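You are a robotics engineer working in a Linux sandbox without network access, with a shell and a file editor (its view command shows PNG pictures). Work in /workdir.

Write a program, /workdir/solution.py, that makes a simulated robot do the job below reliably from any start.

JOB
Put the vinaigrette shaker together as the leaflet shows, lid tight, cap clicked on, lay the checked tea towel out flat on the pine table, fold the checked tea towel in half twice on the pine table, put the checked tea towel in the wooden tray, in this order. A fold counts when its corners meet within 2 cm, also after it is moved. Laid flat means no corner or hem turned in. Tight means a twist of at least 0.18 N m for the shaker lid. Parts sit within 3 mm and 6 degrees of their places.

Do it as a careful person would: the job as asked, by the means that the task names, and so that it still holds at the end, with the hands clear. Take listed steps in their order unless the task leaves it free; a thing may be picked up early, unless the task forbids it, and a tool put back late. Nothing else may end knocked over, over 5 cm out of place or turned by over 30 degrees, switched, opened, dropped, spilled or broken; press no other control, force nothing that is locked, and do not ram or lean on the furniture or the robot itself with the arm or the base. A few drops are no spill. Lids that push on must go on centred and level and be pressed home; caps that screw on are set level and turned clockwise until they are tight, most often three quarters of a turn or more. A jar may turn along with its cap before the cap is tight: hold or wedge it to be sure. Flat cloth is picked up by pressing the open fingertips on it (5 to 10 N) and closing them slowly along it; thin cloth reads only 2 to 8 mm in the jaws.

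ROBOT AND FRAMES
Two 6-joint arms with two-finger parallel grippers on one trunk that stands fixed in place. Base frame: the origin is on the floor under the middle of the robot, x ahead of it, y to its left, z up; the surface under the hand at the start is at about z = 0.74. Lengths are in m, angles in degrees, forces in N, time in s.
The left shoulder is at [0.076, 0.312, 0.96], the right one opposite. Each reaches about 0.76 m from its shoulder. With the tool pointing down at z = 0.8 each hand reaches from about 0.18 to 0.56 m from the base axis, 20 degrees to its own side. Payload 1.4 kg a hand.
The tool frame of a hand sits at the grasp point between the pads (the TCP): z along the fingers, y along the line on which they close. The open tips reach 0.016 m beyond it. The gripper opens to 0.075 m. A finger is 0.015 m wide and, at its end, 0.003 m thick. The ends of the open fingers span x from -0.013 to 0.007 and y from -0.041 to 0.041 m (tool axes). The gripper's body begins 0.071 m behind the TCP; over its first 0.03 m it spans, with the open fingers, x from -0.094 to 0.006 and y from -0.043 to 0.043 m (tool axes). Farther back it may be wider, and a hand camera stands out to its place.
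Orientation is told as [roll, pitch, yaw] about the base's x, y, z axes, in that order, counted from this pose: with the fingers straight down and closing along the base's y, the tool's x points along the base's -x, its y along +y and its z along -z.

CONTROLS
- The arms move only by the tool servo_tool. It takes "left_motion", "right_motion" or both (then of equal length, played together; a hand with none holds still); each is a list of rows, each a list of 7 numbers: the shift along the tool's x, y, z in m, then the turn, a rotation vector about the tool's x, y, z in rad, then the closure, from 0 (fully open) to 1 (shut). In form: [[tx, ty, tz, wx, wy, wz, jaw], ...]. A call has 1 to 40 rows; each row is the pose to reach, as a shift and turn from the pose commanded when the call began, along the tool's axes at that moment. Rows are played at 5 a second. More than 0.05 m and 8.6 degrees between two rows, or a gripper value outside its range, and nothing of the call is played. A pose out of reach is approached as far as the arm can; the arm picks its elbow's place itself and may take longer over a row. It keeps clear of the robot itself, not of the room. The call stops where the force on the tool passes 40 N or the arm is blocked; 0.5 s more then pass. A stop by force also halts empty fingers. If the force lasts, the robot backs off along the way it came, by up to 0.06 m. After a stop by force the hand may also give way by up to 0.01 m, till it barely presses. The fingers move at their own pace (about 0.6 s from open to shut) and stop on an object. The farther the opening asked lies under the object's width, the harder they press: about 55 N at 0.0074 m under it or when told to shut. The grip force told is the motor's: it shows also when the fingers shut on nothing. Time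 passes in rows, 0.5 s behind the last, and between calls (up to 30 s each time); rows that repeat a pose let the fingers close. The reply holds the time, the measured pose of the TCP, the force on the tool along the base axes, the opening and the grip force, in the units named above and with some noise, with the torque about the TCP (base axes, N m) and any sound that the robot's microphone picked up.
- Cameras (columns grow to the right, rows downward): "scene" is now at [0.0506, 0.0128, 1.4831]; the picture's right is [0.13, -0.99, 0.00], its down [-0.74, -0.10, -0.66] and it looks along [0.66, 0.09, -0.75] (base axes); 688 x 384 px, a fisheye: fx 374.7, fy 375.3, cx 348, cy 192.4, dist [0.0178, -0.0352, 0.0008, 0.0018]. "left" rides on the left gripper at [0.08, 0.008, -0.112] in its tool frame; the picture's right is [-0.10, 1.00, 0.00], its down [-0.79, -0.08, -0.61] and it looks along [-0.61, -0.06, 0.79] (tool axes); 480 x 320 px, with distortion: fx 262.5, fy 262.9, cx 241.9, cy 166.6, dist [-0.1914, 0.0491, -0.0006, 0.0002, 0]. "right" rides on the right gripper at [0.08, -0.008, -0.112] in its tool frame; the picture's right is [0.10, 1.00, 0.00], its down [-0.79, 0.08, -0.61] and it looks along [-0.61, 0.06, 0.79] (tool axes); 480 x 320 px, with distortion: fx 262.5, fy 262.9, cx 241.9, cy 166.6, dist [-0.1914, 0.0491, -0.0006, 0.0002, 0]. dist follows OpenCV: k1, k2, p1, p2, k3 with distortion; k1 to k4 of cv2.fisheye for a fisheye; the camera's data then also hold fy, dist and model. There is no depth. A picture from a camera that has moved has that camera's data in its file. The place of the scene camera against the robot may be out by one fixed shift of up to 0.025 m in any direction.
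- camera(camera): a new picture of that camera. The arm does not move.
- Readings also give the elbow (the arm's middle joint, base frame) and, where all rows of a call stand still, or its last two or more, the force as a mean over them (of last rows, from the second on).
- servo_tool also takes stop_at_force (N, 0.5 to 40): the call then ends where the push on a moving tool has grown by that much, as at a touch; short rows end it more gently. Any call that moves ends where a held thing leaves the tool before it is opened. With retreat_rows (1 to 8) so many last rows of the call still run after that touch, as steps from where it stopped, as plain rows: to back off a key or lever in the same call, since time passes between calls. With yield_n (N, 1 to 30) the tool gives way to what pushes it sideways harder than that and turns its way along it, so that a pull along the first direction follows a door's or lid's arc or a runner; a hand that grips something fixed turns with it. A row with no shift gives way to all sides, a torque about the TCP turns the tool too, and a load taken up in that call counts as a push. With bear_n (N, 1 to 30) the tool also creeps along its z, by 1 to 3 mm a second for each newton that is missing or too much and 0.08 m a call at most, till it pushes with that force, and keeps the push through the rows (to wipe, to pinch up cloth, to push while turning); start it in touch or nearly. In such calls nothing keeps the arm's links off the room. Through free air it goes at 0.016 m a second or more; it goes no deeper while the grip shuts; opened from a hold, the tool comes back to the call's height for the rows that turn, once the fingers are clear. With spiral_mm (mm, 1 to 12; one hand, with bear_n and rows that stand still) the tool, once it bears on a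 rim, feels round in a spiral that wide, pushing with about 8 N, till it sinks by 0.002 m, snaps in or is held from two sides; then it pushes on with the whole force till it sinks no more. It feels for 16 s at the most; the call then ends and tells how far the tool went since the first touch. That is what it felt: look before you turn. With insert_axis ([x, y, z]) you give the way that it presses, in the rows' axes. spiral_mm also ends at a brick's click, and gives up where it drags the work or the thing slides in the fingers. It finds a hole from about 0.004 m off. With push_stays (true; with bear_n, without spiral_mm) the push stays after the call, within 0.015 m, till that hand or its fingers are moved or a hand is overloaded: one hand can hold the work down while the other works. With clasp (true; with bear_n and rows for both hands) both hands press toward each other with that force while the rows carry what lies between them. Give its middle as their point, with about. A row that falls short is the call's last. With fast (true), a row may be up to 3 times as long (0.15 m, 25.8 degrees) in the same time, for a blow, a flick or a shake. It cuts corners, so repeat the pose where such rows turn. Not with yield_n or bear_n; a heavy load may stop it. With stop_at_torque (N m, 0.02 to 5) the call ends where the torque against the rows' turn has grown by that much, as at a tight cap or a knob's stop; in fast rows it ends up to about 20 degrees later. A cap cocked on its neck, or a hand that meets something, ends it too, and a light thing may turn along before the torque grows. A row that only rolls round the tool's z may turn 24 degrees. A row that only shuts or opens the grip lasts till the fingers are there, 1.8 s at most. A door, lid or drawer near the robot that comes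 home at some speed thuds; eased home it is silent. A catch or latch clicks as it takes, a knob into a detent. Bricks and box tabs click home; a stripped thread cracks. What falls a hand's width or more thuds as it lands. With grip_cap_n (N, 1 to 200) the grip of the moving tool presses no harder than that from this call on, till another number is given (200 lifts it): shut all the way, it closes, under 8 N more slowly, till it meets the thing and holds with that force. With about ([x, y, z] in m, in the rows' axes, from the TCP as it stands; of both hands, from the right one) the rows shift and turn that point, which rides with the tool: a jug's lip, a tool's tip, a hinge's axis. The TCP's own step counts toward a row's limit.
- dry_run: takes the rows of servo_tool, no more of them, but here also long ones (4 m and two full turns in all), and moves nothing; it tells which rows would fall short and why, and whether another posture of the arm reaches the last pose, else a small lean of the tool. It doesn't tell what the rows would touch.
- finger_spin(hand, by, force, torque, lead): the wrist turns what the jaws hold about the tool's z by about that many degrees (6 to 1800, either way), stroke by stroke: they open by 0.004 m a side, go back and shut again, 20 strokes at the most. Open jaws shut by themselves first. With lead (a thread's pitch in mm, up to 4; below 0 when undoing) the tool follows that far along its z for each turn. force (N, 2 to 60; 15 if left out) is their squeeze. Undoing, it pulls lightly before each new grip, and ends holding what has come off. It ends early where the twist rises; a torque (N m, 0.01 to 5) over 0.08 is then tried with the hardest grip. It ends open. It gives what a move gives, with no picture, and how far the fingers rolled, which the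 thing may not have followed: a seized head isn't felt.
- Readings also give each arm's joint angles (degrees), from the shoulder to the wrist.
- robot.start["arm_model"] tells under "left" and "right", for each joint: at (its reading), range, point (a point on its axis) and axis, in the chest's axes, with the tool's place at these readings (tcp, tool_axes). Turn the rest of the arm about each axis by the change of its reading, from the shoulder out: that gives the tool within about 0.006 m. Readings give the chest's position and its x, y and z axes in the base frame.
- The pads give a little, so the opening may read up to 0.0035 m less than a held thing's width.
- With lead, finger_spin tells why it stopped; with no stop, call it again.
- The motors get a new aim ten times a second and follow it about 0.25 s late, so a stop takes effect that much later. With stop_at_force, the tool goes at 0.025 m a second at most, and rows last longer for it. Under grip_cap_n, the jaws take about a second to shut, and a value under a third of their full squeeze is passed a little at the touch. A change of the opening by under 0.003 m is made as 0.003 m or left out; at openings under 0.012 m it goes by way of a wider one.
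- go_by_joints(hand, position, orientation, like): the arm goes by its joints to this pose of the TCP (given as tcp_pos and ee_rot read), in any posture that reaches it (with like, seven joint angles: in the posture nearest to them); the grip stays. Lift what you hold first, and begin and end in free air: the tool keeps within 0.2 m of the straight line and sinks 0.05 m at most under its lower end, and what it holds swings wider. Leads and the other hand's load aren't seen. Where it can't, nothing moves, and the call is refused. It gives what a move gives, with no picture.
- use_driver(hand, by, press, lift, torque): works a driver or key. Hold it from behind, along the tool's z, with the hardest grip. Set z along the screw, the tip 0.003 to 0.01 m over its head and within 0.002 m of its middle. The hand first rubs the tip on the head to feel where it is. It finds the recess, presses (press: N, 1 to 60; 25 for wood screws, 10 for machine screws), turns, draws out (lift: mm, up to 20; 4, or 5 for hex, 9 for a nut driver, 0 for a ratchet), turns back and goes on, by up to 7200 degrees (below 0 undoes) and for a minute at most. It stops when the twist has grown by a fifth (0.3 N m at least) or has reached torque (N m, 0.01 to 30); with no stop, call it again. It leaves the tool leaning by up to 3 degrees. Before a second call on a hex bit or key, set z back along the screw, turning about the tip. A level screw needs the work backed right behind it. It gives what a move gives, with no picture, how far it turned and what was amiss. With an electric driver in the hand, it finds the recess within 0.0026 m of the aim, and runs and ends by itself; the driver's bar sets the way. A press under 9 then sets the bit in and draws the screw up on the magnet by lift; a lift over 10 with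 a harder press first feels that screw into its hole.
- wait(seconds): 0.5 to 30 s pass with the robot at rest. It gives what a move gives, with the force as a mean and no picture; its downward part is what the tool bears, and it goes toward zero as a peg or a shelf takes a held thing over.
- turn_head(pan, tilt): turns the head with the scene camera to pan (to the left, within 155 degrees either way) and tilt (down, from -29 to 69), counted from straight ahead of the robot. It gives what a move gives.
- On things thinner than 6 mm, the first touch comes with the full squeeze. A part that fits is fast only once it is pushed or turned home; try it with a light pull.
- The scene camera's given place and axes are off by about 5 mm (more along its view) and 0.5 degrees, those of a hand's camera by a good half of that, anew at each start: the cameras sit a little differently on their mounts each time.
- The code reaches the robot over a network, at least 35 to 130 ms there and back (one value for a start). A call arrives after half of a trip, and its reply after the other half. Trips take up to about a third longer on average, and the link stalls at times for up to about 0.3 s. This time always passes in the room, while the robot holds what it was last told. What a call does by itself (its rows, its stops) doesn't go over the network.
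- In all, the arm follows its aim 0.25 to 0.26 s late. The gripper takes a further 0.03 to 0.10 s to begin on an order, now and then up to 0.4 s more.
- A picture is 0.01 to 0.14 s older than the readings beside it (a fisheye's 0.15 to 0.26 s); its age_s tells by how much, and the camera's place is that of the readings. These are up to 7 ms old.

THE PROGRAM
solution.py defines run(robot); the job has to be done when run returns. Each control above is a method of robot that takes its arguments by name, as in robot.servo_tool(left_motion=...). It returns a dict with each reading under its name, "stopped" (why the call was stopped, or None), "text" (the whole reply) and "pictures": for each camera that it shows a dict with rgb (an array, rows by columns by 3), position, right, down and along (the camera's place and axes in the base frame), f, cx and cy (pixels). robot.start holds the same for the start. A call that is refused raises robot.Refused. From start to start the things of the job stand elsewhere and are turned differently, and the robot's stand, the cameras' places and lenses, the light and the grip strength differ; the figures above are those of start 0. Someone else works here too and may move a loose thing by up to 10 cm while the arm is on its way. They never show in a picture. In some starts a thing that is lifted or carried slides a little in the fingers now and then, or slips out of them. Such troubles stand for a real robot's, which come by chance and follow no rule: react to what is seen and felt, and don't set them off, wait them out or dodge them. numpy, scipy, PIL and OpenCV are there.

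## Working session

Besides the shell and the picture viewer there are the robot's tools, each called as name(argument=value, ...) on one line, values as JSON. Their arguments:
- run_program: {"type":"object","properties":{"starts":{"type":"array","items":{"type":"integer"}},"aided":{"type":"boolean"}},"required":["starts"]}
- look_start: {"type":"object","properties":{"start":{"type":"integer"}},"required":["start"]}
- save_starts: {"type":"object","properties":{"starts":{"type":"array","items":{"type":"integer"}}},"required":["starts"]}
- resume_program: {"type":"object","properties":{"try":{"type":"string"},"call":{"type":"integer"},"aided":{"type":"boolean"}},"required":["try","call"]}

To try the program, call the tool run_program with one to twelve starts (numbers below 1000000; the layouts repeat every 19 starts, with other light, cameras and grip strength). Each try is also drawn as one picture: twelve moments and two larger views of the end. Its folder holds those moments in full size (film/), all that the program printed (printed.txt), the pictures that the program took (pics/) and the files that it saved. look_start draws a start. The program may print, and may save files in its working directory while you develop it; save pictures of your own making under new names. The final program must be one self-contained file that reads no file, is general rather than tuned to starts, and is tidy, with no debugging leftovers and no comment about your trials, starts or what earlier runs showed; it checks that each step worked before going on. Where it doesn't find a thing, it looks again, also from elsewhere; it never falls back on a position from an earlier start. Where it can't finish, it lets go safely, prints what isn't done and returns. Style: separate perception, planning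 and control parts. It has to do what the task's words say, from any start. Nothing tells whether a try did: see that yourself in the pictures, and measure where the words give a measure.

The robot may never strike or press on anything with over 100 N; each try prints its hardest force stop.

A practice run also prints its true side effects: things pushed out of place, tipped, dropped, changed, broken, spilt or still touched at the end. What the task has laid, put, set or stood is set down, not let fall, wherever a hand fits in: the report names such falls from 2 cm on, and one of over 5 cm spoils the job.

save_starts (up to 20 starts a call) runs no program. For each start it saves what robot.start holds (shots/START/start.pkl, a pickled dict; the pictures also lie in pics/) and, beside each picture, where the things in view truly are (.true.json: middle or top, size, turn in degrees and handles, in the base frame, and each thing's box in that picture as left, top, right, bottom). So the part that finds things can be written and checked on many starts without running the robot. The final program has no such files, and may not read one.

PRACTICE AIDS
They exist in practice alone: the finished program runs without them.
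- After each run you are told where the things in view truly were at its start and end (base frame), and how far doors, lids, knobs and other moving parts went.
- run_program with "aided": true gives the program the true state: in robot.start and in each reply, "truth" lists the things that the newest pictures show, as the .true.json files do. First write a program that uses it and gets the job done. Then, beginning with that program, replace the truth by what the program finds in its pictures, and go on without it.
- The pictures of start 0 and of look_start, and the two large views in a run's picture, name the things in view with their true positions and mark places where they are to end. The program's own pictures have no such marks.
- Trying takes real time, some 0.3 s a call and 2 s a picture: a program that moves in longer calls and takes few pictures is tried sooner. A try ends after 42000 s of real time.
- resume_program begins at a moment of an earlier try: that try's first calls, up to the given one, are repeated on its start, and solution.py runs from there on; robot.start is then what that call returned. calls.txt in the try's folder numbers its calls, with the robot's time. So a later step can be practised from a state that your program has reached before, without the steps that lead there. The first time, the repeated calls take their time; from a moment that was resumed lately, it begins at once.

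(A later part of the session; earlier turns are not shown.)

View /workdir/view/a.png

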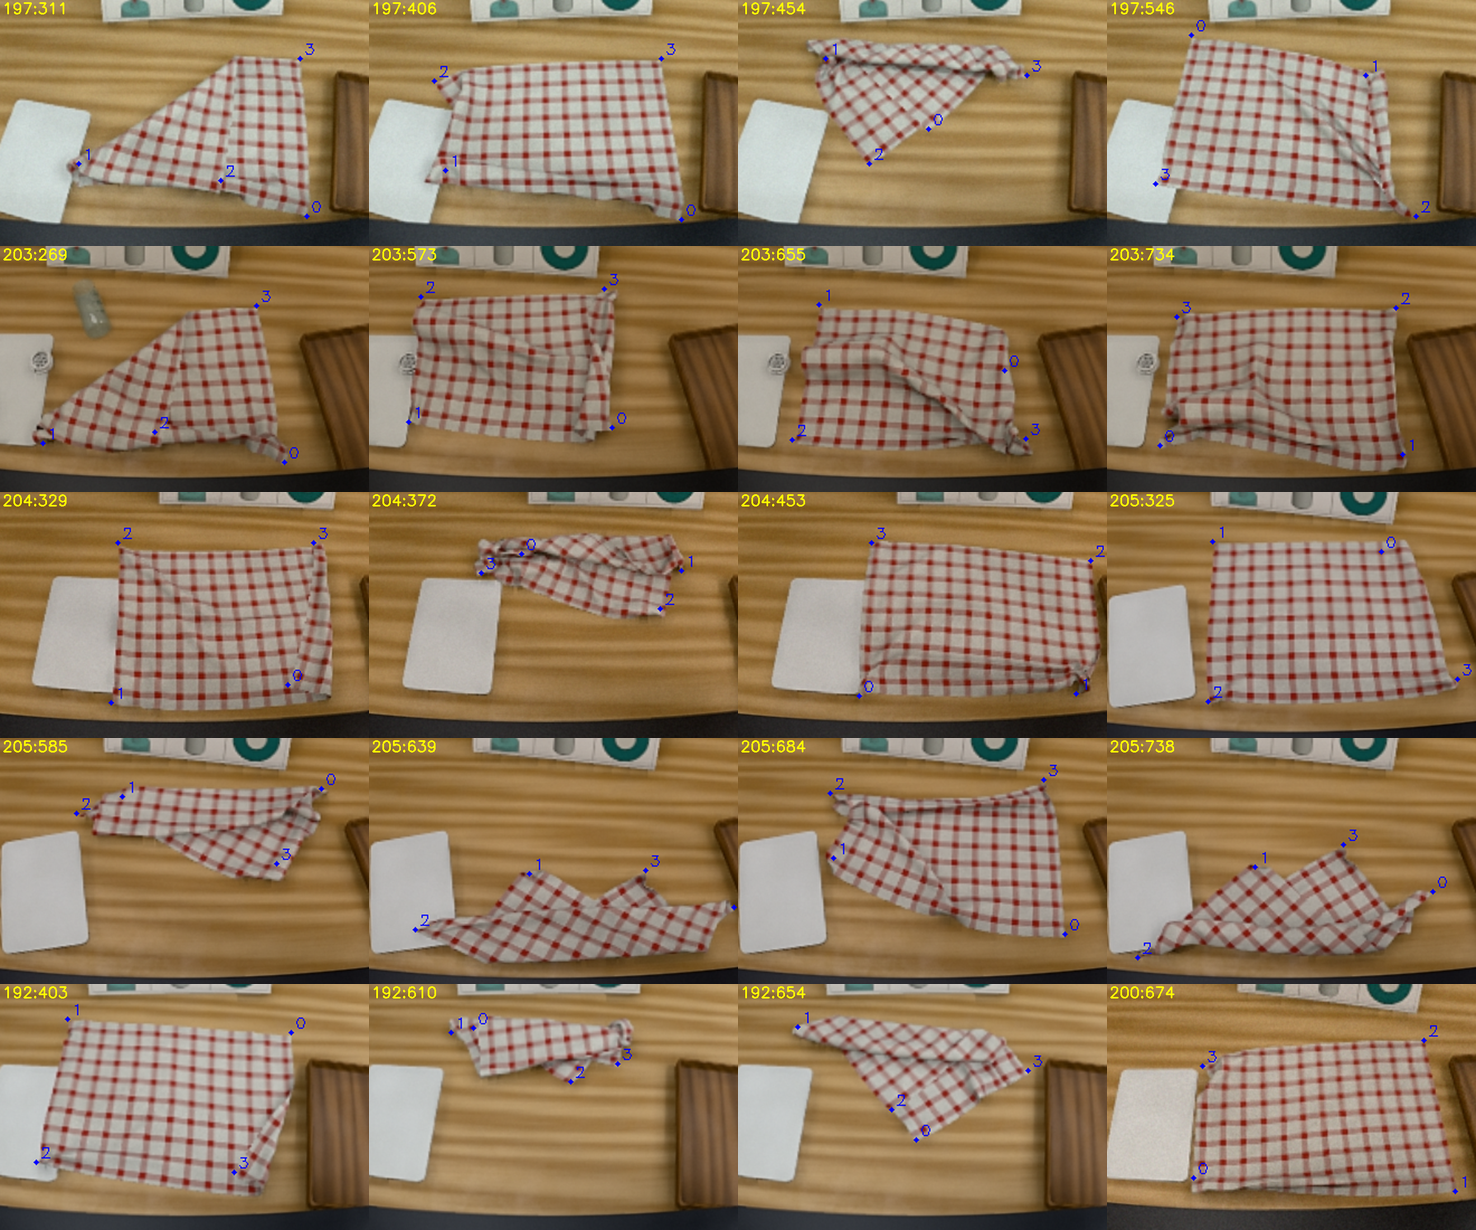

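```bash
cd /workdir/dev; cat e1.py; python3 e1.py 136 | cut -c1-260
```

```text
from env import *
import re
ims=[]
for d in sorted(g for p in sys.argv[1:] for g in glob.glob(f'/workdir/runs/{p}*')):
    r=d.split('/')[-1]; 
    if not any(' both? ' in l for l in open(d+'/trace.txt')): continue
    L=load_log(r); ls=L['lines']; num=lambda l:int(l[1:l.index(']')])
    for i,l in enumerate(ls):
        if ' both? ' in l:
            j=max(k for k in range(i) if re.match(r'\[\d+\] mouth \[-?\d',ls[k]))
            ck=[x for x in ls[:j] if ' checked ' in x]
            pr=[x for x in ls[:j] if ' pressed ' in x][-1]; lv=[x for x in ls[:j] if ' level ' in x][-1]
            print(r,l,'\n   ',ck[-1] if ck else '','\n   ',pr,lv,'\n   ',ls[j]); [print('     ',x) for x in ls[j:i] if x.split()[1] in('landed','skim')]
            vs=[v for v in L['views'] if not v.fisheye and v.call>=num(ls[j])][:3]
            for k,v in enumerate(vs):
                c=v.rgb[50:170,160:340] if k==0 else v.rgb[80:200,150:330]
                im=cv2.resize(c,(450,300),interpolation=cv2.INTER_CUBIC); im=np.clip(255*(im/255.)**0.7,0,255).astype(np.uint8); cv2.putText(im,f"{r[9:]}:{v.call} {l.split()[2]}",(4,20),0,0.7,(255,255,0),2); ims.append(im)
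show(ims,6,0.72)
136_start190 [508] both? 0 0.0026 [2, 5, 63, 70] 
    [470] checked 1023 [[361 358] [248 250]] 5 -6 near [1 2] far [-4 -9] z [1 3 1 4] 
    [481] pressed [([-5, -2, 8], (11.5)), ([0, 4, 1], (10.8))] [483] level [[34, 21, -2], [-31, -21, 11]] 
    [487] mouth [-1, 1, 4, 7, 7, 4, 3, 1, 0, 0, -1, -1, -2, -1, -1, -1, -1, 0, 0, 0, 1, 1, 2, 2, 1, 1, 0, 0] 6 -15
      [493] landed [9, 1, 5] [-0.78 -2.16  3.98]
      [495] skim [11, 2, 6] [-3.19 -0.4   2.25]
      [496] skim [-4, 19, 7] [ 2.35 -1.04 -0.46]
136_start191 [514] both? 56 0.0019 [1, 2, 5, 72] 
    [477] checked 1019 [[362 359] [247 249]] 7 -5 near [-3 -4] far [7 12] z [3 10 1 2] 
    [486] pressed [([-1, 2, 13], (11.4)), ([-1, 2, 2], (10.9))] [488] level [[38, 23, 7], [-23, -13, -13]] 
    [492] mouth [0, 0, 1, 2, 3, 7, 9, 11, 9, 8, 8, 15, 15, 14, 14, 14, 13, 12, 10, 9, 7, 5, 4, 3, 2, 1, 1, 0] 0 -2
      [497] landed [0, 1, 12] [-2.43 -3.26  6.38]
      [499] skim [-1, 2, 14] [-0.68 -0.22 -0.7 ]
      [500] skim [-13, 17, 13] [ 3.42 -3.79  1.35]
136_start191 [782] both? 52 0.0022 [1, 5, 7, 72] 
    [743] checked 1613 [[361 362] [246 248]] 10 -6 near [-5 -11] far [10 13] z [3 7 1 5] 
    [754] pressed [([-1, 0, 13], (12.3)), ([-1, 2, 3], (8.8))] [756] level [[38, 31, 4], [-36, -11, -3]] 
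    [760] mouth [-1, 1, 4, 7, 11, 13, 10, 9, 9, 9, 9, 9, 9, 9, 9, 10, 11, 12, 11, 9, 7, 5, 3, 2, 1, 0, 0, 0] 6 -4
      [765] landed [0, 1, 12] [-2.73 -3.47  6.09]
      [767] skim [4, 2, 14] [-0.75 -0.56 -0.76]
      [768] skim [-7, 18, 14] [ 2.23 -1.05 -1.27]
136_start192 [546] both? 59 0.0019 [1, 5, 10, 24] 
    [507] checked 1084 [[361 356] [247 248]] 5 -5 near [1 -6] far [-1 -10] z [1 2 1 10] 
    [515] pressed [([-1, 1, 9], (11.4)), ([-3, 0, 0], (8.8))] [520] level [[42, 35, 24, 24, 21, -2], [-30, -27, -13, -13, -13, -12]] 
    [524] mouth [0, 0, 0, 0, 0, 0, 0, 0, 0, 0, 0, 1, 1, 1, 0, 0, 0, 0, 0, 0, 0, 0, 0, 0, 0, 0, 0, 0] -11 0
      [529] landed [6, 2, 9] [-2.14 -0.43  4.2 ]
      [531] skim [7, 4, 11] [-0.69 -0.66 -0.43]
      [532] skim [-12, 20, 11] [ 2.68 -0.65 -0.58]
136_start193 [828] both? -5 0.0024 [1, 9, 50, 61] 
    [792] checked 1712 [[360 357] [249 248]] 5 -4 near [4 13] far [-6 -11] z [1 1 1 9] 
    [801] pressed [([0, 0, 9], (10.0)), ([2, -1, 1], (8.0))] [804] level [[37, 23, 17, 14], [-33, -18, -17, 5]] 
    [808] mouth [-2, 1, 4, 6, 8, 9, 9, 9, 8, 7, 6, 5, 4, 3, 1, 1, 0, -1, -1, -1, -2, -1, -2, -1, -1, -1, -1, 0] 5 -14
      [813] landed [0, 2, 8] [-3.31 -0.96  3.76]
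      [815] skim [0, 2, 9] [-0.06 -0.44 -0.85]
      [816] skim [-6, 16, 9] [ 3.36 -3.07  0.91]
136_start194 [500] both? 49 0.0019 [1, 5, 14, 61] 
    [460] checked 958 [[361 360] [248 250]] 4 -6 near [0 -6] far [-3 -5] z [1 5 1 14] 
    [471] pressed [([-3, 1, 7], (10.9)), ([-4, 5, -1], (8.5))] [473] level [[30, 25, 10], [-28, -16, -9]] 
    [477] mouth [0, 0, 0, 0, 0, 0, 1, 2, 3, 4, 5, 7, 8, 9, 10, 12, 13, 13, 13, 12, 10, 6, 4, 2, 1, 1, 0, 0] 0 2
      [483] landed [0, 0, 6] [-1.6  -1.71  5.24]
      [485] skim [0, 1, 7] [ 0.35 -1.01 -0.63]
      [486] skim [-5, 19, 7] [ 2.53 -1.75 -0.92]
136_start200 [502] both? -8 0.0026 [1, 2, 63, 73] 
    [460] checked 988 [[362 361] [249 247]] 5 -7 near [2 -4] far [2 7] z [1 2 1 2] 
    [471] pressed [([0, 0, 9], (9.9)), ([0, 0, 1], (10.7))] [474] level [[35, 19, 18, 15], [-38, -29, -20, -10]] 
    [478] mouth [0, 0, 0, 1, 2, 6, 12, 11, 10, 8, 7, 6, 5, 4, 4, 4, 4, 3, 2, 1, 1, 0, 0, 0, 0, -1, 0, 0] 1 -7
      [484] landed [7, 1, 7] [-2.75 -2.15  3.96]
      [486] skim [8, 1, 7] [-3.26 -1.65  3.28]
      [487] skim [2, 12, 8] [ 3.81 -6.75  4.53]
136_start204 [849] both? 6 0.0029 [11, 14, 50, 62] 
    [812] checked 1788 [[364 363] [249 250]] 7 0 near [10 -7] far [5 -5] z [2 6 11 14] 
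    [821] pressed [([0, 2, 7], (11.4)), ([-2, -1, 1], (9.1))] [825] level [[36, 30, 20, -17, -14], [-39, -12, -10, -4, -9]] 
    [829] mouth [0, 0, 1, 2, 4, 6, 9, 9, 8, 6, 5, 3, 3, 2, 2, 2, 2, 2, 2, 3, 2, 0, -1, -1, -1, -1, -1, 0] -1 -7
      [834] landed [-1, 0, 7] [-3.12 -1.    3.15]
      [836] skim [1, 1, 8] [-0.27 -0.21 -1.12]
      [837] skim [-9, 18, 9] [ 2.8  -1.09 -1.4 ]
```

View /workdir/view/a.png

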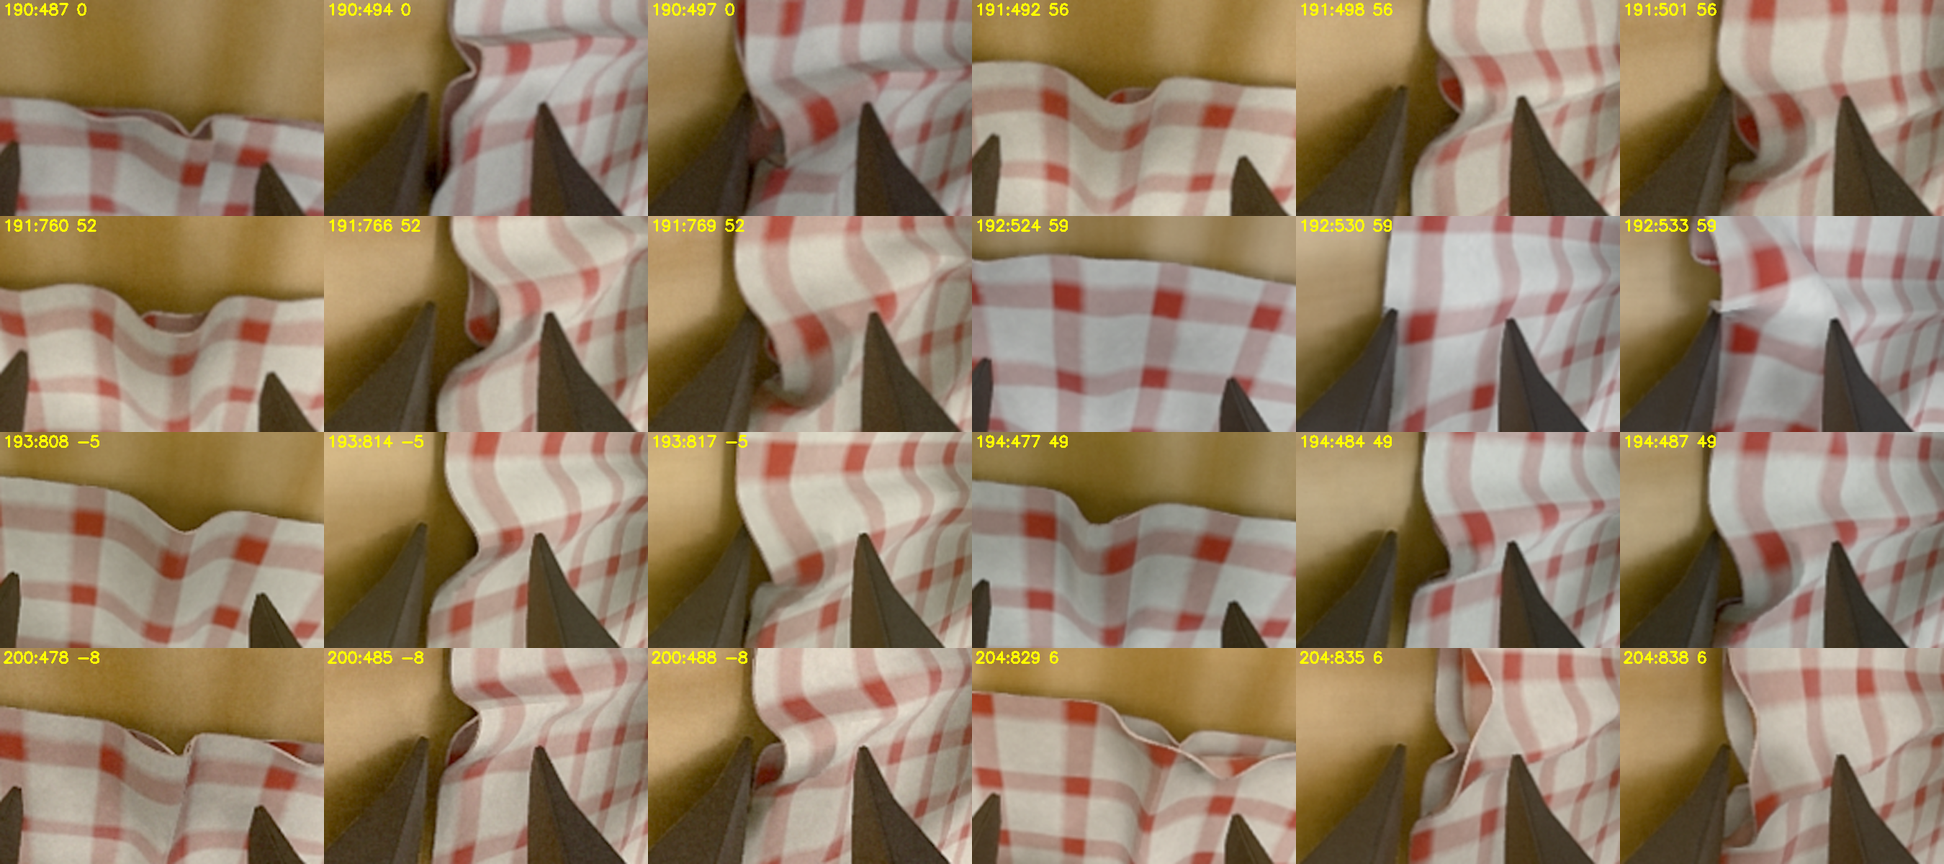

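```bash
cd /workdir/runs; for r in 136_start19{0,1,3,4} 136_start20{0,4}; do echo $r; grep -E "^\[[0-9]+\] (flap|both|hangs|lower|over|checked|shut|in tray|square) " $r/trace.txt | grep -v "shut \[\[" | sed 's/np.True_/T/g; s/np.False_/F/g; s/, / /g' | cut -c1-170; done
```

```text
136_start190
[470] checked 1023 [[361 358] [248 250]] 5 -6 near [1 2] far [-4 -9] z [1 3 1 4]
[500] flap [-36 -23 -4] {2: [-31 -22 -12] 3: [-31 -12 5]}
[502] flap [-21 -9 -4] {2: [-19 -17 -1] 3: [-16 -14 8]}
[506] flap [-23 11 -4] {2: [-16 -9 7] 3: [-16 -13 14]}
[508] flap [-34 3 -4] {2: [-16 -11 6] 3: [-16 -15 13]}
[525] hangs uv [[18 -31] [12 -36] [0 0] [4 -9]] z [39 46 389 389] max 352
[527] lower [(T 83 [11 209 0] {}) (T 91 [20 -33 0] {0: [8 -1 1] 1: [1 0 1]})]
[529] over 11 [5 3] true [[-8 0] [1 6] [2 4]] z [1 1 29 36] max 37
[538] checked 1168 [[177 189] [254 253]] 18 0 [[-10 1] [-6 -1] [-4 -2]] z [1 1 5 10] max 11
[539] square [66 53] -90 [[-10 1] [-6 -1] [-4 -2]] z [1 1 5 10] max 11
[554] square [-25 7] -14 [[-10 1] [-6 -1] [-3 -1]] z [1 1 5 9] max 11
[569] square [-4 3] -1 [[-10 1] [-6 -1] [-3 -2]] z [1 1 5 10] max 12
[581] shut 0.0037 [[-10 2] [-6 0] [-2 -1]] z [1 1 4 10] max 12
[589] checked 1271 [[189 180] [257 257]] 9 -97 [[-4 -1] [-3 -4] [5 -4]] z [6 7 14 17] max 13
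[589] in tray 3
136_start191
[477] checked 1019 [[362 359] [247 249]] 7 -5 near [-3 -4] far [7 12] z [3 10 1 2]
[504] flap [-51 -2 -4] {0: [-44 -13 -7] 1: [-40 -14 -20]}
[506] flap [-33 -15 -4] {0: [-30 -15 0] 1: [-27 -20 -20]}
[508] flap [-21 3 -4] {0: [-18 -15 2] 1: [-15 -21 -21]}
[512] flap [-19 13 -4] {0: [-17 -10 6] 1: [-15 -20 -17]}
[514] flap [-47 -52 -4] {0: [-17 -12 6] 1: [-38 -30 -61]}
[522] checked 1100 [[364 368] [248 250]] 9 -8 near [-10 1] far [15 15] z [1 9 1 2]
[530] checked 1120 [[363 368] [248 250]] 9 -8 near [-10 1] far [15 15] z [1 9 1 2]
[538] checked 1140 [[364 367] [248 249]] 9 -8 near [-10 1] far [15 15] z [1 9 1 2]
[727] checked 1574 [[361 362] [247 248]] 10 -6 near [-5 -11] far [10 13] z [3 7 1 5]
[735] checked 1594 [[362 362] [246 248]] 10 -6 near [-5 -11] far [10 13] z [3 7 1 5]
[743] checked 1613 [[361 362] [246 248]] 10 -6 near [-5 -11] far [10 13] z [3 7 1 5]
[772] flap [-59 -21 -4] {0: [-53 -21 -18] 1: [-41 -14 -20]}
[774] flap [-36 -11 -4] {0: [-32 -21 -7] 1: [-22 -16 -19]}
[776] flap [-20 -1 -4] {0: [-19 -19 4] 1: [-11 -17 -19]}
[780] flap [-16 17 -4] {0: [-17 -11 11] 1: [-10 -17 -16]}
[782] flap [-41 -48 -4] {0: [-17 -13 10] 1: [-29 -26 -55]}
[790] checked 1700 [[362 364] [249 249]] 10 -8 near [-8 -9] far [13 13] z [3 9 1 5]
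136_start193
[792] checked 1712 [[360 357] [249 248]] 5 -4 near [4 13] far [-6 -11] z [1 1 1 9]
[820] flap [-39 -17 -4] {0: [-32 -16 -15] 1: [-26 -7 -17]}
[822] flap [-25 -12 -4] {0: [-19 -18 -8] 1: [-14 -8 -13]}
[826] flap [-23 1 -4] {0: [-17 -15 1] 1: [-13 -4 -8]}
[828] flap [-28 7 -4] {0: [-19 -14 3] 1: [-14 -4 -8]}
[843] hangs uv [[0 0] [2 12] [16 -36] [34 -34]] z [392 383 39 49] max 355
[845] lower [(T 99 [17 207 0] {}) (T 105 [26 -29 0] {2: [1 4 15] 3: [13 -3 1]})]
[847] over 11 [-7 16] true [[-11 9] [-2 25] [-4 16]] z [1 17 24 40] max 42
[850] over 7 [1 8] true [[6 14] [-10 10] [2 8]] z [1 16 18 34] max 34
[853] over 7 [-5 6] true [[0 12] [-11 11] [-3 4]] z [1 16 18 34] max 33
[862] checked 1877 [[184 188] [252 260]] 18 -4 [[-15 19] [-23 21] [-14 8]] z [1 6 7 13] max 32
[863] square [55 79] -85 [[-15 19] [-23 21] [-14 8]] z [1 6 7 13] max 32
[878] square [-8 6] -9 [[-17 19] [-22 21] [-15 9]] z [1 6 9 15] max 31
[893] square [-2 0] -3 [[-17 19] [-22 21] [-15 9]] z [1 6 9 14] max 32
[904] shut 0.0034 [[-17 19] [-22 21] [-15 8]] z [1 6 9 14] max 32
[912] checked 1975 [[187 188] [252 267]] 13 -94 [[-12 15] [-9 14] [-9 8]] z [6 18 19 22] max 23
[912] in tray 7
136_start194
[460] checked 958 [[361 360] [248 250]] 4 -6 near [0 -6] far [-3 -5] z [1 5 1 14]
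[490] flap [-56 -16 -4] {0: [-53 -18 -13] 1: [-50 -15 -21]}
[492] flap [-29 -22 -4] {0: [-26 -19 -4] 1: [-24 -19 -18]}
[494] flap [-21 -23 -4] {0: [-17 -20 -4] 1: [-16 -20 -19]}
[498] flap [-16 8 -4] {0: [-16 -12 7] 1: [-14 -19 -16]}
[500] flap [-42 -45 -4] {0: [-17 -13 7] 1: [-34 -25 -49]}
[508] checked 1045 [[363 360] [248 250]] 6 -7 near [-4 -2] far [-6 -6] z [1 8 1 14]
[516] checked 1065 [[363 360] [248 250]] 6 -7 near [-4 -2] far [-6 -6] z [1 8 1 14]
[524] checked 1084 [[362 360] [248 250]] 6 -7 near [-4 -2] far [-6 -6] z [1 8 1 14]
136_start200
[460] checked 988 [[362 361] [249 247]] 5 -7 near [2 -4] far [2 7] z [1 2 1 2]
[491] flap [-52 -24 -4] {2: [-45 -24 -15] 3: [-41 -27 -12]}
[493] flap [-38 -24 -4] {2: [-30 -27 -10] 3: [-26 -29 -4]}
[495] flap [-36 -20 -4] {2: [-30 -26 -7] 3: [-25 -29 -3]}
[500] flap [-27 4 -4] {2: [-19 -18 2] 3: [-20 -14 16]}
[502] flap [-35 12 -4] {2: [-22 -15 5] 3: [-21 -16 15]}
[520] hangs uv [[5 -12] [5 -14] [-4 11] [0 0]] z [32 34 383 384] max 352
[522] lower [(T 87 [27 235 0] {}) (T 87 [19 -8 0] {0: [12 -2 1] 1: [-1 5 1]})]
[524] over 11 [-12 20] true [[-12 8] [-8 13] [-8 15]] z [1 1 33 46] max 48
[527] over 3 [-16 15] true [[-12 8] [-12 9] [-10 11]] z [1 1 33 46] max 47
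[530] over -7 [-16 17] true [[-12 8] [-10 11] [-8 12]] z [1 1 31 44] max 45
[533] over -16 [-13 16] true [[-12 8] [-9 11] [-7 12]] z [1 1 32 45] max 46
[536] over -25 [-12 17] true [[-11 8] [-7 11] [-5 13]] z [1 1 32 45] max 46
136_start204
[617] checked 1357 [[359 355] [499 493]] 9 1 [[-4 491] [-356 17] [-350 491]] z [1 5 7 13] max 603
[622] checked 1364 [[359 354] [501 494]] 9 1 [[-4 491] [-356 17] [-350 491]] z [1 5 7 13] max 603
[812] checked 1788 [[364 363] [249 250]] 7 0 near [10 -7] far [5 -5] z [2 6 11 14]
[841] flap [-45 -23 -4] {0: [-42 -17 -19] 1: [-32 -21 -4]}
[843] flap [-25 -15 -4] {0: [-21 -17 -12] 1: [-10 -21 2]}
[847] flap [-23 -11 -4] {0: [-18 -13 -9] 1: [-12 -17 3]}
[849] flap [-32 -6 -4] {0: [-19 -14 -10] 1: [-13 -19 2]}
[866] hangs uv [[0 0] [3 -17] [19 -39] [17 -30]] z [383 383 33 41] max 353
[868] lower [(T 87 [3 226 0] {}) (T 99 [16 -17 0] {2: [4 -2 1] 3: [-5 9 1]})]
[870] over 11 [5 11] true [[7 -11] [13 6] [23 -1]] z [1 1 27 37] max 43
[873] over 14 [13 9] true [[7 -11] [20 4] [32 -4]] z [1 1 28 37] max 48
[876] over 22 [9 8] true [[8 -11] [15 3] [29 -5]] z [1 1 28 37] max 46
[879] over 28 [10 10] true [[7 -11] [14 5] [30 -4]] z [1 1 28 38] max 48
[882] over 34 [-5 3] true [[-8 13] [-9 12] [7 2]] z [1 2 23 33] max 37
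[891] checked 1988 [[196 195] [251 251]] 14 3 [[9 -7] [-13 15] [0 1]] z [1 1 6 11] max 32
[892] square [60 80] -92 [[9 -7] [-13 15] [0 1]] z [1 1 6 11] max 32
[907] square [-12 9] -7 [[9 -7] [-14 13] [-1 1]] z [1 1 6 10] max 31
[918] shut 0.0077 [[9 -7] [-14 13] [-1 0]] z [1 1 6 10] max 31
[926] checked 2057 [[193 100] [256 313]] 47 -95 [[-5 3] [-13 15] [4 4]] z [6 7 17 18] max 23
```

```bash
cd /workdir/dev; python3 q.py 4 0.9 136_start190:526-529 136_start193:846-853 136_start200:523-527 136_start204:867-873 136_start204:881-882; cat v9.py | head -20
```

```text
11
from env import *
import sys
def mark(v):
    im=np.ascontiguousarray(v.rgb).copy(); t=v.truth.get('checked tea towel')
    for k,c in enumerate(t['own_corners'] if t else []):
        p=v.project(np.array(c)).astype(int); cv2.circle(im,tuple(map(int,p)),2,(0,0,255),-1); cv2.putText(im,str(k),(int(p[0])+4,int(p[1])-4),0,0.45,(0,0,255),1)
    return im
if __name__=='__main__':
    ims=[]
    for a in sys.argv[1].split(','):
        r,lo,hi=a.split(':'); L=load_log(r); vs=[v for v in L['views'] if int(lo)<=v.call<=int(hi) and (not v.fisheye or len(sys.argv)>4)]; print([v.call for v in vs])
        ims+=[mark(v)[50:370,150:630] if v.fisheye else mark(v) for v in vs]
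    show(ims,int(sys.argv[2]),float(sys.argv[3]))
```

View /workdir/view/a.png

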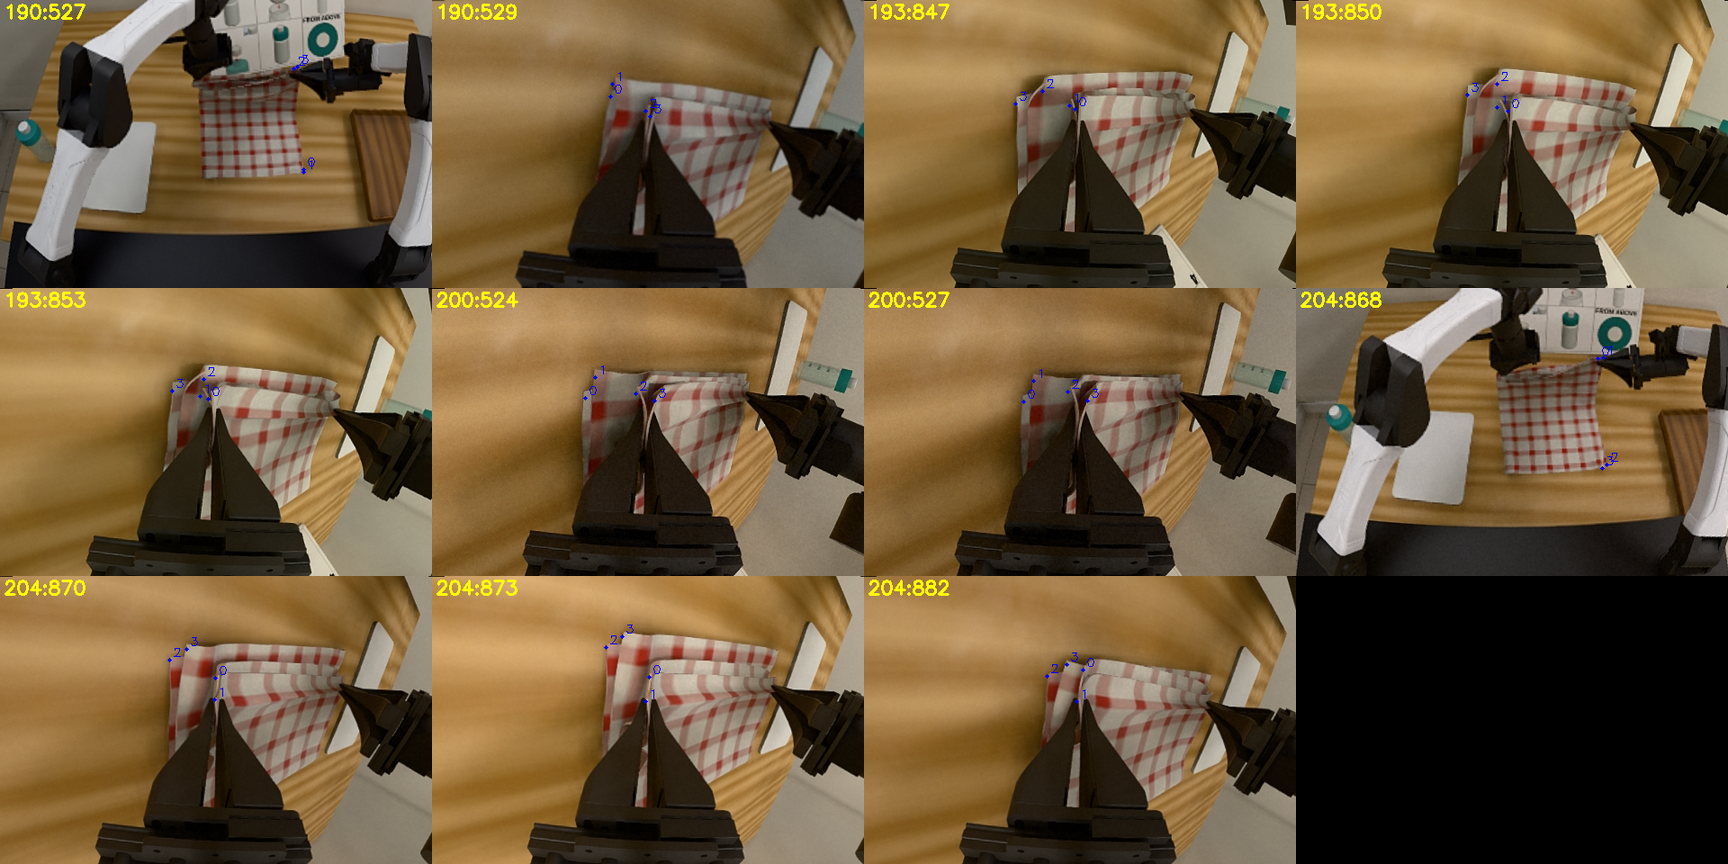

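```bash
cd /workdir/dev; cp -r src src_bak_136; sed -n 1,175p src/30_planning.py; cat ed.py dry.py y0.py; wc fake.py
```

```text
# ======================================================================================
# Planning
# ======================================================================================

WIDEST = 0.075
OVERHEAD = 0.935
PLATFORM_FRONT, PLATFORM_TOP = 0.137, 0.89


def box_points(x, y, z):
    """Points all over the faces of a box, given its three ranges."""
    points = np.stack(np.meshgrid(*(np.linspace(*span, int((span[1] - span[0]) / 0.012) + 2) for span in (x, y, z))), -1)
    inner = np.zeros(points.shape[:3], bool)
    inner[1:-1, 1:-1, 1:-1] = True
    return points[~inner]


BODY_BOXES = [((-0.095, 0.012), (-0.08, 0.08), (-0.16, -0.066)), ((0.02, 0.095), (-0.022, 0.022), (-0.14, -0.097))]
BODY_POINTS = np.vstack([box_points(*box) for box in BODY_BOXES])
SNUG_BOXES = [((-0.095, 0.008), (-0.045, 0.045), (-0.16, -0.07)), ((-0.08, -0.008), (-0.08, 0.08), (-0.14, -0.09)), BODY_BOXES[1]]
SNUG_POINTS = np.vstack([box_points(*box) for box in SNUG_BOXES])[::3]
BODY_CORNERS = np.array([corner for box in SNUG_BOXES for corner in itertools.product(*box)])


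def gripper_points(gap):
    """Points on the gripper, in the tool frame. Each finger is a wedge that widens backward."""
    fingers = []
    for z in np.arange(0.016, -0.066, -0.008):
        back = np.interp(z, (-0.065, -0.022, 0, 0.016), (-0.09, -0.04, -0.02, -0.009))
        for x in np.linspace(back, 0.006, int(-back / 0.009) + 2):
            fingers += [(x, side * (gap / 2 + out), z) for side in (-1, 1) for out in (0, 0.003 + 0.28 * (0.016 - z))]
    return np.vstack([fingers, BODY_POINTS])


def platform_gaps(points):
    return np.maximum(points[:, 0] - PLATFORM_FRONT, points[:, 2] - PLATFORM_TOP)


class Room:
    """What a gripper has to keep clear of."""

    def __init__(self, layout, parts, heap=True):
        heights = layout.heights * (layout.heights > BOARD_HEIGHT)
        if heap:
            depth = WORKTOP.cell * ndimage.distance_transform_edt(layout.heap)
            heights = np.maximum(heights, np.minimum(2 * depth, 0.075))
        self.layout = layout
        points = np.vstack([WORKTOP.points(TABLE + heights)[heights > 0]] + [part.surface() for part in parts])
        self.tree, self.plan = cKDTree(points), cKDTree(points[:, :2])

    def distance(self, points):
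        """How far the nearest of the points is from anything but the table, up to 3 cm."""
        return min(self.tree.query(points, distance_upper_bound=0.03)[0].min(), platform_gaps(points).min(), 0.03)

    def clearance(self, pose, gap):
        """The same for a gripper. Its fingertips may come near the table, the rest of it not."""
        local = gripper_points(gap)
        points = pose.to_base(local)
        over = points[:, 2] - TABLE - BOARD_HEIGHT * (self.layout.board.distance(points) < 0)
        return min(self.distance(points), (over + 0.008 * (local[:, 2] > -0.01)).min())

    def elbow_room(self, places):
        """The level distance of places from the nearest thing."""
        return self.plan.query(np.asarray(places)[..., :2])[0]


def body_gaps(balls):
    """How much room an arm's balls have before the robot keeps them from its own platform and trunk."""
    x, y, z = balls.T
    beyond = np.array([[x - 0.181, z - 0.854], [x, abs(y) - 0.2]])
    return np.linalg.norm(np.maximum(beyond, 0), axis=1).min(0) - Chain.RADII


def arm_gaps(postures):
    """The room between the two arms at {arm: joint angles}: for each ball of one, and for the grippers' bodies."""
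    these, those = (arm.chain.balls(q) for arm, q in postures.items())
    this, that = (arm.chain.forward(q) for arm, q in postures.items())
    points = that.to_local(this.to_base(SNUG_POINTS))
    beyond = [abs(points - np.mean(box, 1)) - np.ptp(box, axis=1) / 2 for box in SNUG_BOXES]
    bodies = [(norm(np.maximum(each, 0)) + np.minimum(each.max(1), 0)).min() for each in beyond]
    return vec((norm(these[:, None] - those) - Chain.RADII[:, None] - Chain.RADII).min(0), bodies)


def arm_gap(arms, poses):
    """The least room between the two arms at {arm: Pose}; an arm that is not named stays where it is."""
    return arm_gaps({arm: arm.joints_for(poses[arm]) if arm in poses else arm.goal for arm in arms}).min()


def leant_into_reach(arm, pose, margin=5, about=None):
    """The pose, leant about its TCP or another point no more than it takes for the arm to reach it; or None."""
    side = np.cross(heading(arm.outward(pose.p)), UP)
    for lean in sorted(range(-39, 121, 3), key=abs):
        leant = pose.turned(rotation(side * lean), pose.p if about is None else about)
        if arm.margin(leant) > margin:
            return leant
    return None


def reaching(arm, point, yaw=None, lean=0.0):
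    """A pose at a point, as near to this yaw and outward lean as the arm can do."""
    out = arm.outward(point)
    yaw = out if yaw is None else out + np.clip(wrap(yaw - out), -100, 100)
    pose = leant_into_reach(arm, Pose(vec(point), tool_axes(yaw, lean, out)))
    if pose is None:
        raise Trouble(f"the {arm.name} arm does not reach {np.round(point, 2)}")
    return pose


def overhead(arm, pose, height=OVERHEAD):
    """The pose, raised to a height at which the hand passes over everything."""
    raised = Pose(at_height(pose.p, max(pose.p[2], height)), pose.R)
    return leant_into_reach(arm, raised) or reaching(arm, raised.p)


def parking(arm):
    return Pose(vec(0.2, 0.5 * arm.side, 1.0), tool_axes(40 * arm.side, 10))


def board_viewpoints(arm, board):
    """Poses, high over the parts, from which a hand's camera sees the board in varied ways."""
    x, y = board.centre
    if arm.side > 0:
        places = [(0.24, y + 0.02, 0.94, 0), (x - 0.02, y + 0.09, 0.94, -80), (0.44, y - 0.02, 0.95, -110),
                  (x - 0.02, y - 0.09, 0.94, 75), (0.26, y - 0.17, 0.97, 40), (0.40, y - 0.2, 0.96, 70)]
    else:
        places = [(0.23, y - 0.17, 0.96, 25), (0.26, y - 0.24, 0.94, 65), (0.36, y - 0.20, 0.95, 95),
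                  (0.42, y - 0.27, 0.93, 125), (0.34, y - 0.36, 0.98, 90)]
    return [reaching(arm, vec(point), yaw) for *point, yaw in places]


def tray_viewpoints(arm, tray):
    x, y = tray.centre
    places = [(x + 0.02, y - 0.02, 0.95, 40), (x + 0.09, y, 0.96, -10), (x, y - 0.03, 0.95, -95)]
    return [reaching(arm, vec(point), yaw) for *point, yaw in places]


def search_viewpoints(arm, board, wide):
    """Poses from which the camera covers where the parts may be; `wide` gives other ones."""
    y = board.centre[1]
    if wide:
        places = [(0.3, y + 0.16, 1.0, 30), (0.48, y + 0.1, 0.97, -60), (0.5, y - 0.1, 0.97, 0),
                  (0.42, y - 0.27, 0.97, -30), (0.27, y - 0.25, 0.97, -100), (0.27, y - 0.05, 0.97, 60)]
    else:
        places = [(0.3, y + 0.05, 0.97, -60), (0.47, y, 0.96, -20), (0.45, y - 0.17, 0.96, -40), (0.3, y - 0.17, 0.97, 30)]
    return [reaching(arm, vec(point), yaw) for *point, yaw in places]


def close_viewpoints(arm, part, room):
    """Two poses from which the camera sees a part from close by and from different sides: end on, if a small one lies."""
    point = vec(np.clip(part.middle[0], 0.26, 0.5), part.middle[1], max(part.surface()[:, 2].max() + 0.07, 0.86))
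    poses, yaws = [], arm.outward(point) + vec(-45, 45)
    if 45 < part.tilt < 135 and not part.kind.tall:
        yaws = bearing(part.axis) + vec(0, 180)
    for yaw in yaws:
        choices = [reaching(arm, point + UP * rise, yaw) for rise in (0, 0.04, 0.08)]
        poses.append(next((pose for pose in choices if room.clearance(pose, WIDEST) > 0.025), choices[-1]))
    return poses


@dataclass
class Grasp:
    """How a kind of part is taken: the TCP's height over its foot, and the squeeze."""
    height: float
    force: float


GRASPS = {BOTTLE: Grasp(0.105, 35), STRAINER: Grasp(0.0245, 20), LID: Grasp(0.02, 45), CAP: Grasp(0.02, 40),
          OPEN_SHAKER: Grasp(0.105, 35), SHAKER: Grasp(LID_SEAT + 0.02, 45)}


def gap_for(kind):
    return min(2 * kind.radius + 0.022, WIDEST)

def sub(f,a,b,n=1):
    f='/workdir/dev/src/'+f if '/' not in f else f
    s=open(f).read(); assert s.count(a)==n,(f,a,s.count(a)); open(f,'w').write(s.replace(a,b))
def cut(f,a,b,new):
    """replace from start of a up to (not including) b; b=None: to the end"""
    f='/workdir/dev/src/'+f if '/' not in f else f
    s=open(f).read(); assert s.count(a)==1,(f,a,s.count(a)); i=s.index(a); j=len(s) if b is None else s.index(b,i+len(a)); open(f,'w').write(s[:i]+new+s[j:])
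"""dry.py LIB CLASS 'body' RUN:CHECKPOINT : runs a body on a kinematic robot that always sees the checkpoint's scene picture"""
from fake import *
run,cp=sys.argv[4].split(':'); run=glob.glob(f'/workdir/runs/{run}*')[0].split('/')[-1]
rig=FakeRig(run,cp); layout,parts=rig.extra[:2]; job=getattr(sol_dev,sys.argv[2])(rig,layout,parts.values()); L,R=rig.arms; sol_dev.PARTS[0]=parts
rig.view=[v for v in rig.L['views'] if v.fisheye and v.call<=rig.L['states'][cp][0]][-1]; sol_dev.TRUTH.update(rig.view.truth); rig.room=job.room
g=vars(sol_dev); g.update(job=job,rig=rig,L=L,R=R); exec(open(sys.argv[1]).read(),g); exec(sys.argv[3],g); print('rows',rig.rows)
def _stretch(self,station,trailing):
    self.abreast([station],0.45,trailing); return 0.45
Spreader.stretch=_stretch
def carries(): print("\n".join(l[4:] for l in LOG["lines"] if "carry" in l)[-1200:])
  23  112 1515 fake.py
```

```bash
cd /workdir/dev; cat > g3.py <<'E'
from env import *
L=load_log('136_start201',False)
for name,side in (('left',1),('right',-1)):
    ch=Chain(side); D=[]
    for k,(n,a,r) in enumerate(L['calls']):
        axes = Rotation.from_euler("xyz", r[name + "_ee_rot"], degrees=True).as_matrix()
        q=ch.inverse(Pose(vec(r[name + "_tcp_pos"]), axes @ FINGERS_DOWN)); j=np.delete(vec(r[name+'_joint angles']),2)-(0,0,0,0,90,0)
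        D.append((q,j))
    D=np.array(D); s=np.sign([np.corrcoef(D[:350,0,i],D[:350,1,i])[0,1] for i in range(6)]); d=D[:,0]-s*D[:,1]
    print(name,s,np.median(d,0),np.percentile(abs(d[:350]),99,axis=0),np.flatnonzero(abs(d).max(1)>1.5)[:10])
E
python3 g3.py; grep -n "joint angles" fake.py
```

```text
Traceback (most recent call last):
  File "/workdir/dev/g3.py", line 6, in <module>
    axes = Rotation.from_euler("xyz", r[name + "_ee_rot"], degrees=True).as_matrix()
                                      ~^^^^^^^^^^^^^^^^^^
KeyError: 'left_ee_rot'
```

```bash
cd /workdir/dev; cat fake.py; sed -i "s/^        axes = Rot/        if name+'_ee_rot' not in r or name+'_joint angles' not in r: miss=(k,n,list(r)); continue\n        axes = Rot/" g3.py; echo "print(miss); print(L['lines'][-5:])" >> g3.py; python3 g3.py | cut -c1-1500
```

```text
"""A kinematic stand-in that replays one scene picture, to catch plain errors in motion code."""
from env import *
class FakeRig(Rig):
    def __init__(s,run,cp='cal'):
        s.L=load_log(run); st=unplain(pickle.loads(s.L['states'][cp][1])); s.arms,s.scene_error,s.extra=st; s.left,s.right=s.arms; s.sounds=[]; s.time=0; s.rows=0; sol_dev.RIG[0]=s; s.views=[]; s.room=None; s.worst=1
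    def _servo(s,arms,motions,options):
        s.rows+=len(next(iter(motions.values())))
        for a in arms: a.q=a.goal.copy(); a.opening=max(a.gap,0.004); a.force=-a.load*1.2
        return False
    def play(s,tracks,**o):
        if s.room:
            for a,steps in tracks.items():
                for st in steps:
                    P=a.chain.true_pose(st.q,a.errors); c=s.room.distance(P.to_base(gripper_points(st.gap)))
                    if c<0.005: print('  close',a.name,P.p,round(c,3)); break
        return Rig.play(s,tracks,**o)
    def look(s,arm=None): return s.view
def body_gap(arm,q): return body_gaps(arm.chain.balls(q)).min()
def guard_play(s,tracks,**o):
    n=len(next(iter(tracks.values()))); g=[arm_gap(s.arms,{a:a.chain.true_pose(tracks[a][k].q,a.errors) for a in tracks}) for k in range(n)]; b=[body_gap(a,st.q) for a in tracks for st in tracks[a]]
    if min(g)<0.028 or min(b)<0.003: print('  guard',round(min(g),3),np.argmin(g),n,round(min(b),3),[tracks[a][-1] and a.chain.forward(tracks[a][-1].q).p for a in tracks])
    return _play(s,tracks,**o)
_play=FakeRig.play; FakeRig.play=guard_play
left [-1.  1.  1.  1.  1. -1.] [-0.     0.004 -0.001 -0.003  0.002 -0.   ] [0.088 0.131 0.219 0.151 0.101 0.111] []
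right [ 1.  1.  1.  1. -1.  1.] [ 0.021  0.03   0.03   0.025  0.021 -0.016] [181.604  16.322   1.846  67.777   9.274 184.058] [318 319 320 321 322 323 324 325 326 327]
(902, 'camera', ['stopped', 'text', 'taken', 'truth'])
['[898] aim left [-0.4  1.  -3.3  1.   0.8 -1.1]', '[900] aim left [-0.4 -1.4  4.2 -2.4 -1.1 -0.4]', '[902] aim left [ 1.3  5.4 -1.4 -1.2 -2.3  1.9]', '[903] laid 0 open 0.42 top 0.774 [ 0.444 -0.256  0.749] [0.461 0.098 0.742] [0.531 0.153 0.748] [ 0.335 -0.172  0.751]', '[903] checkpoint laid903']
```

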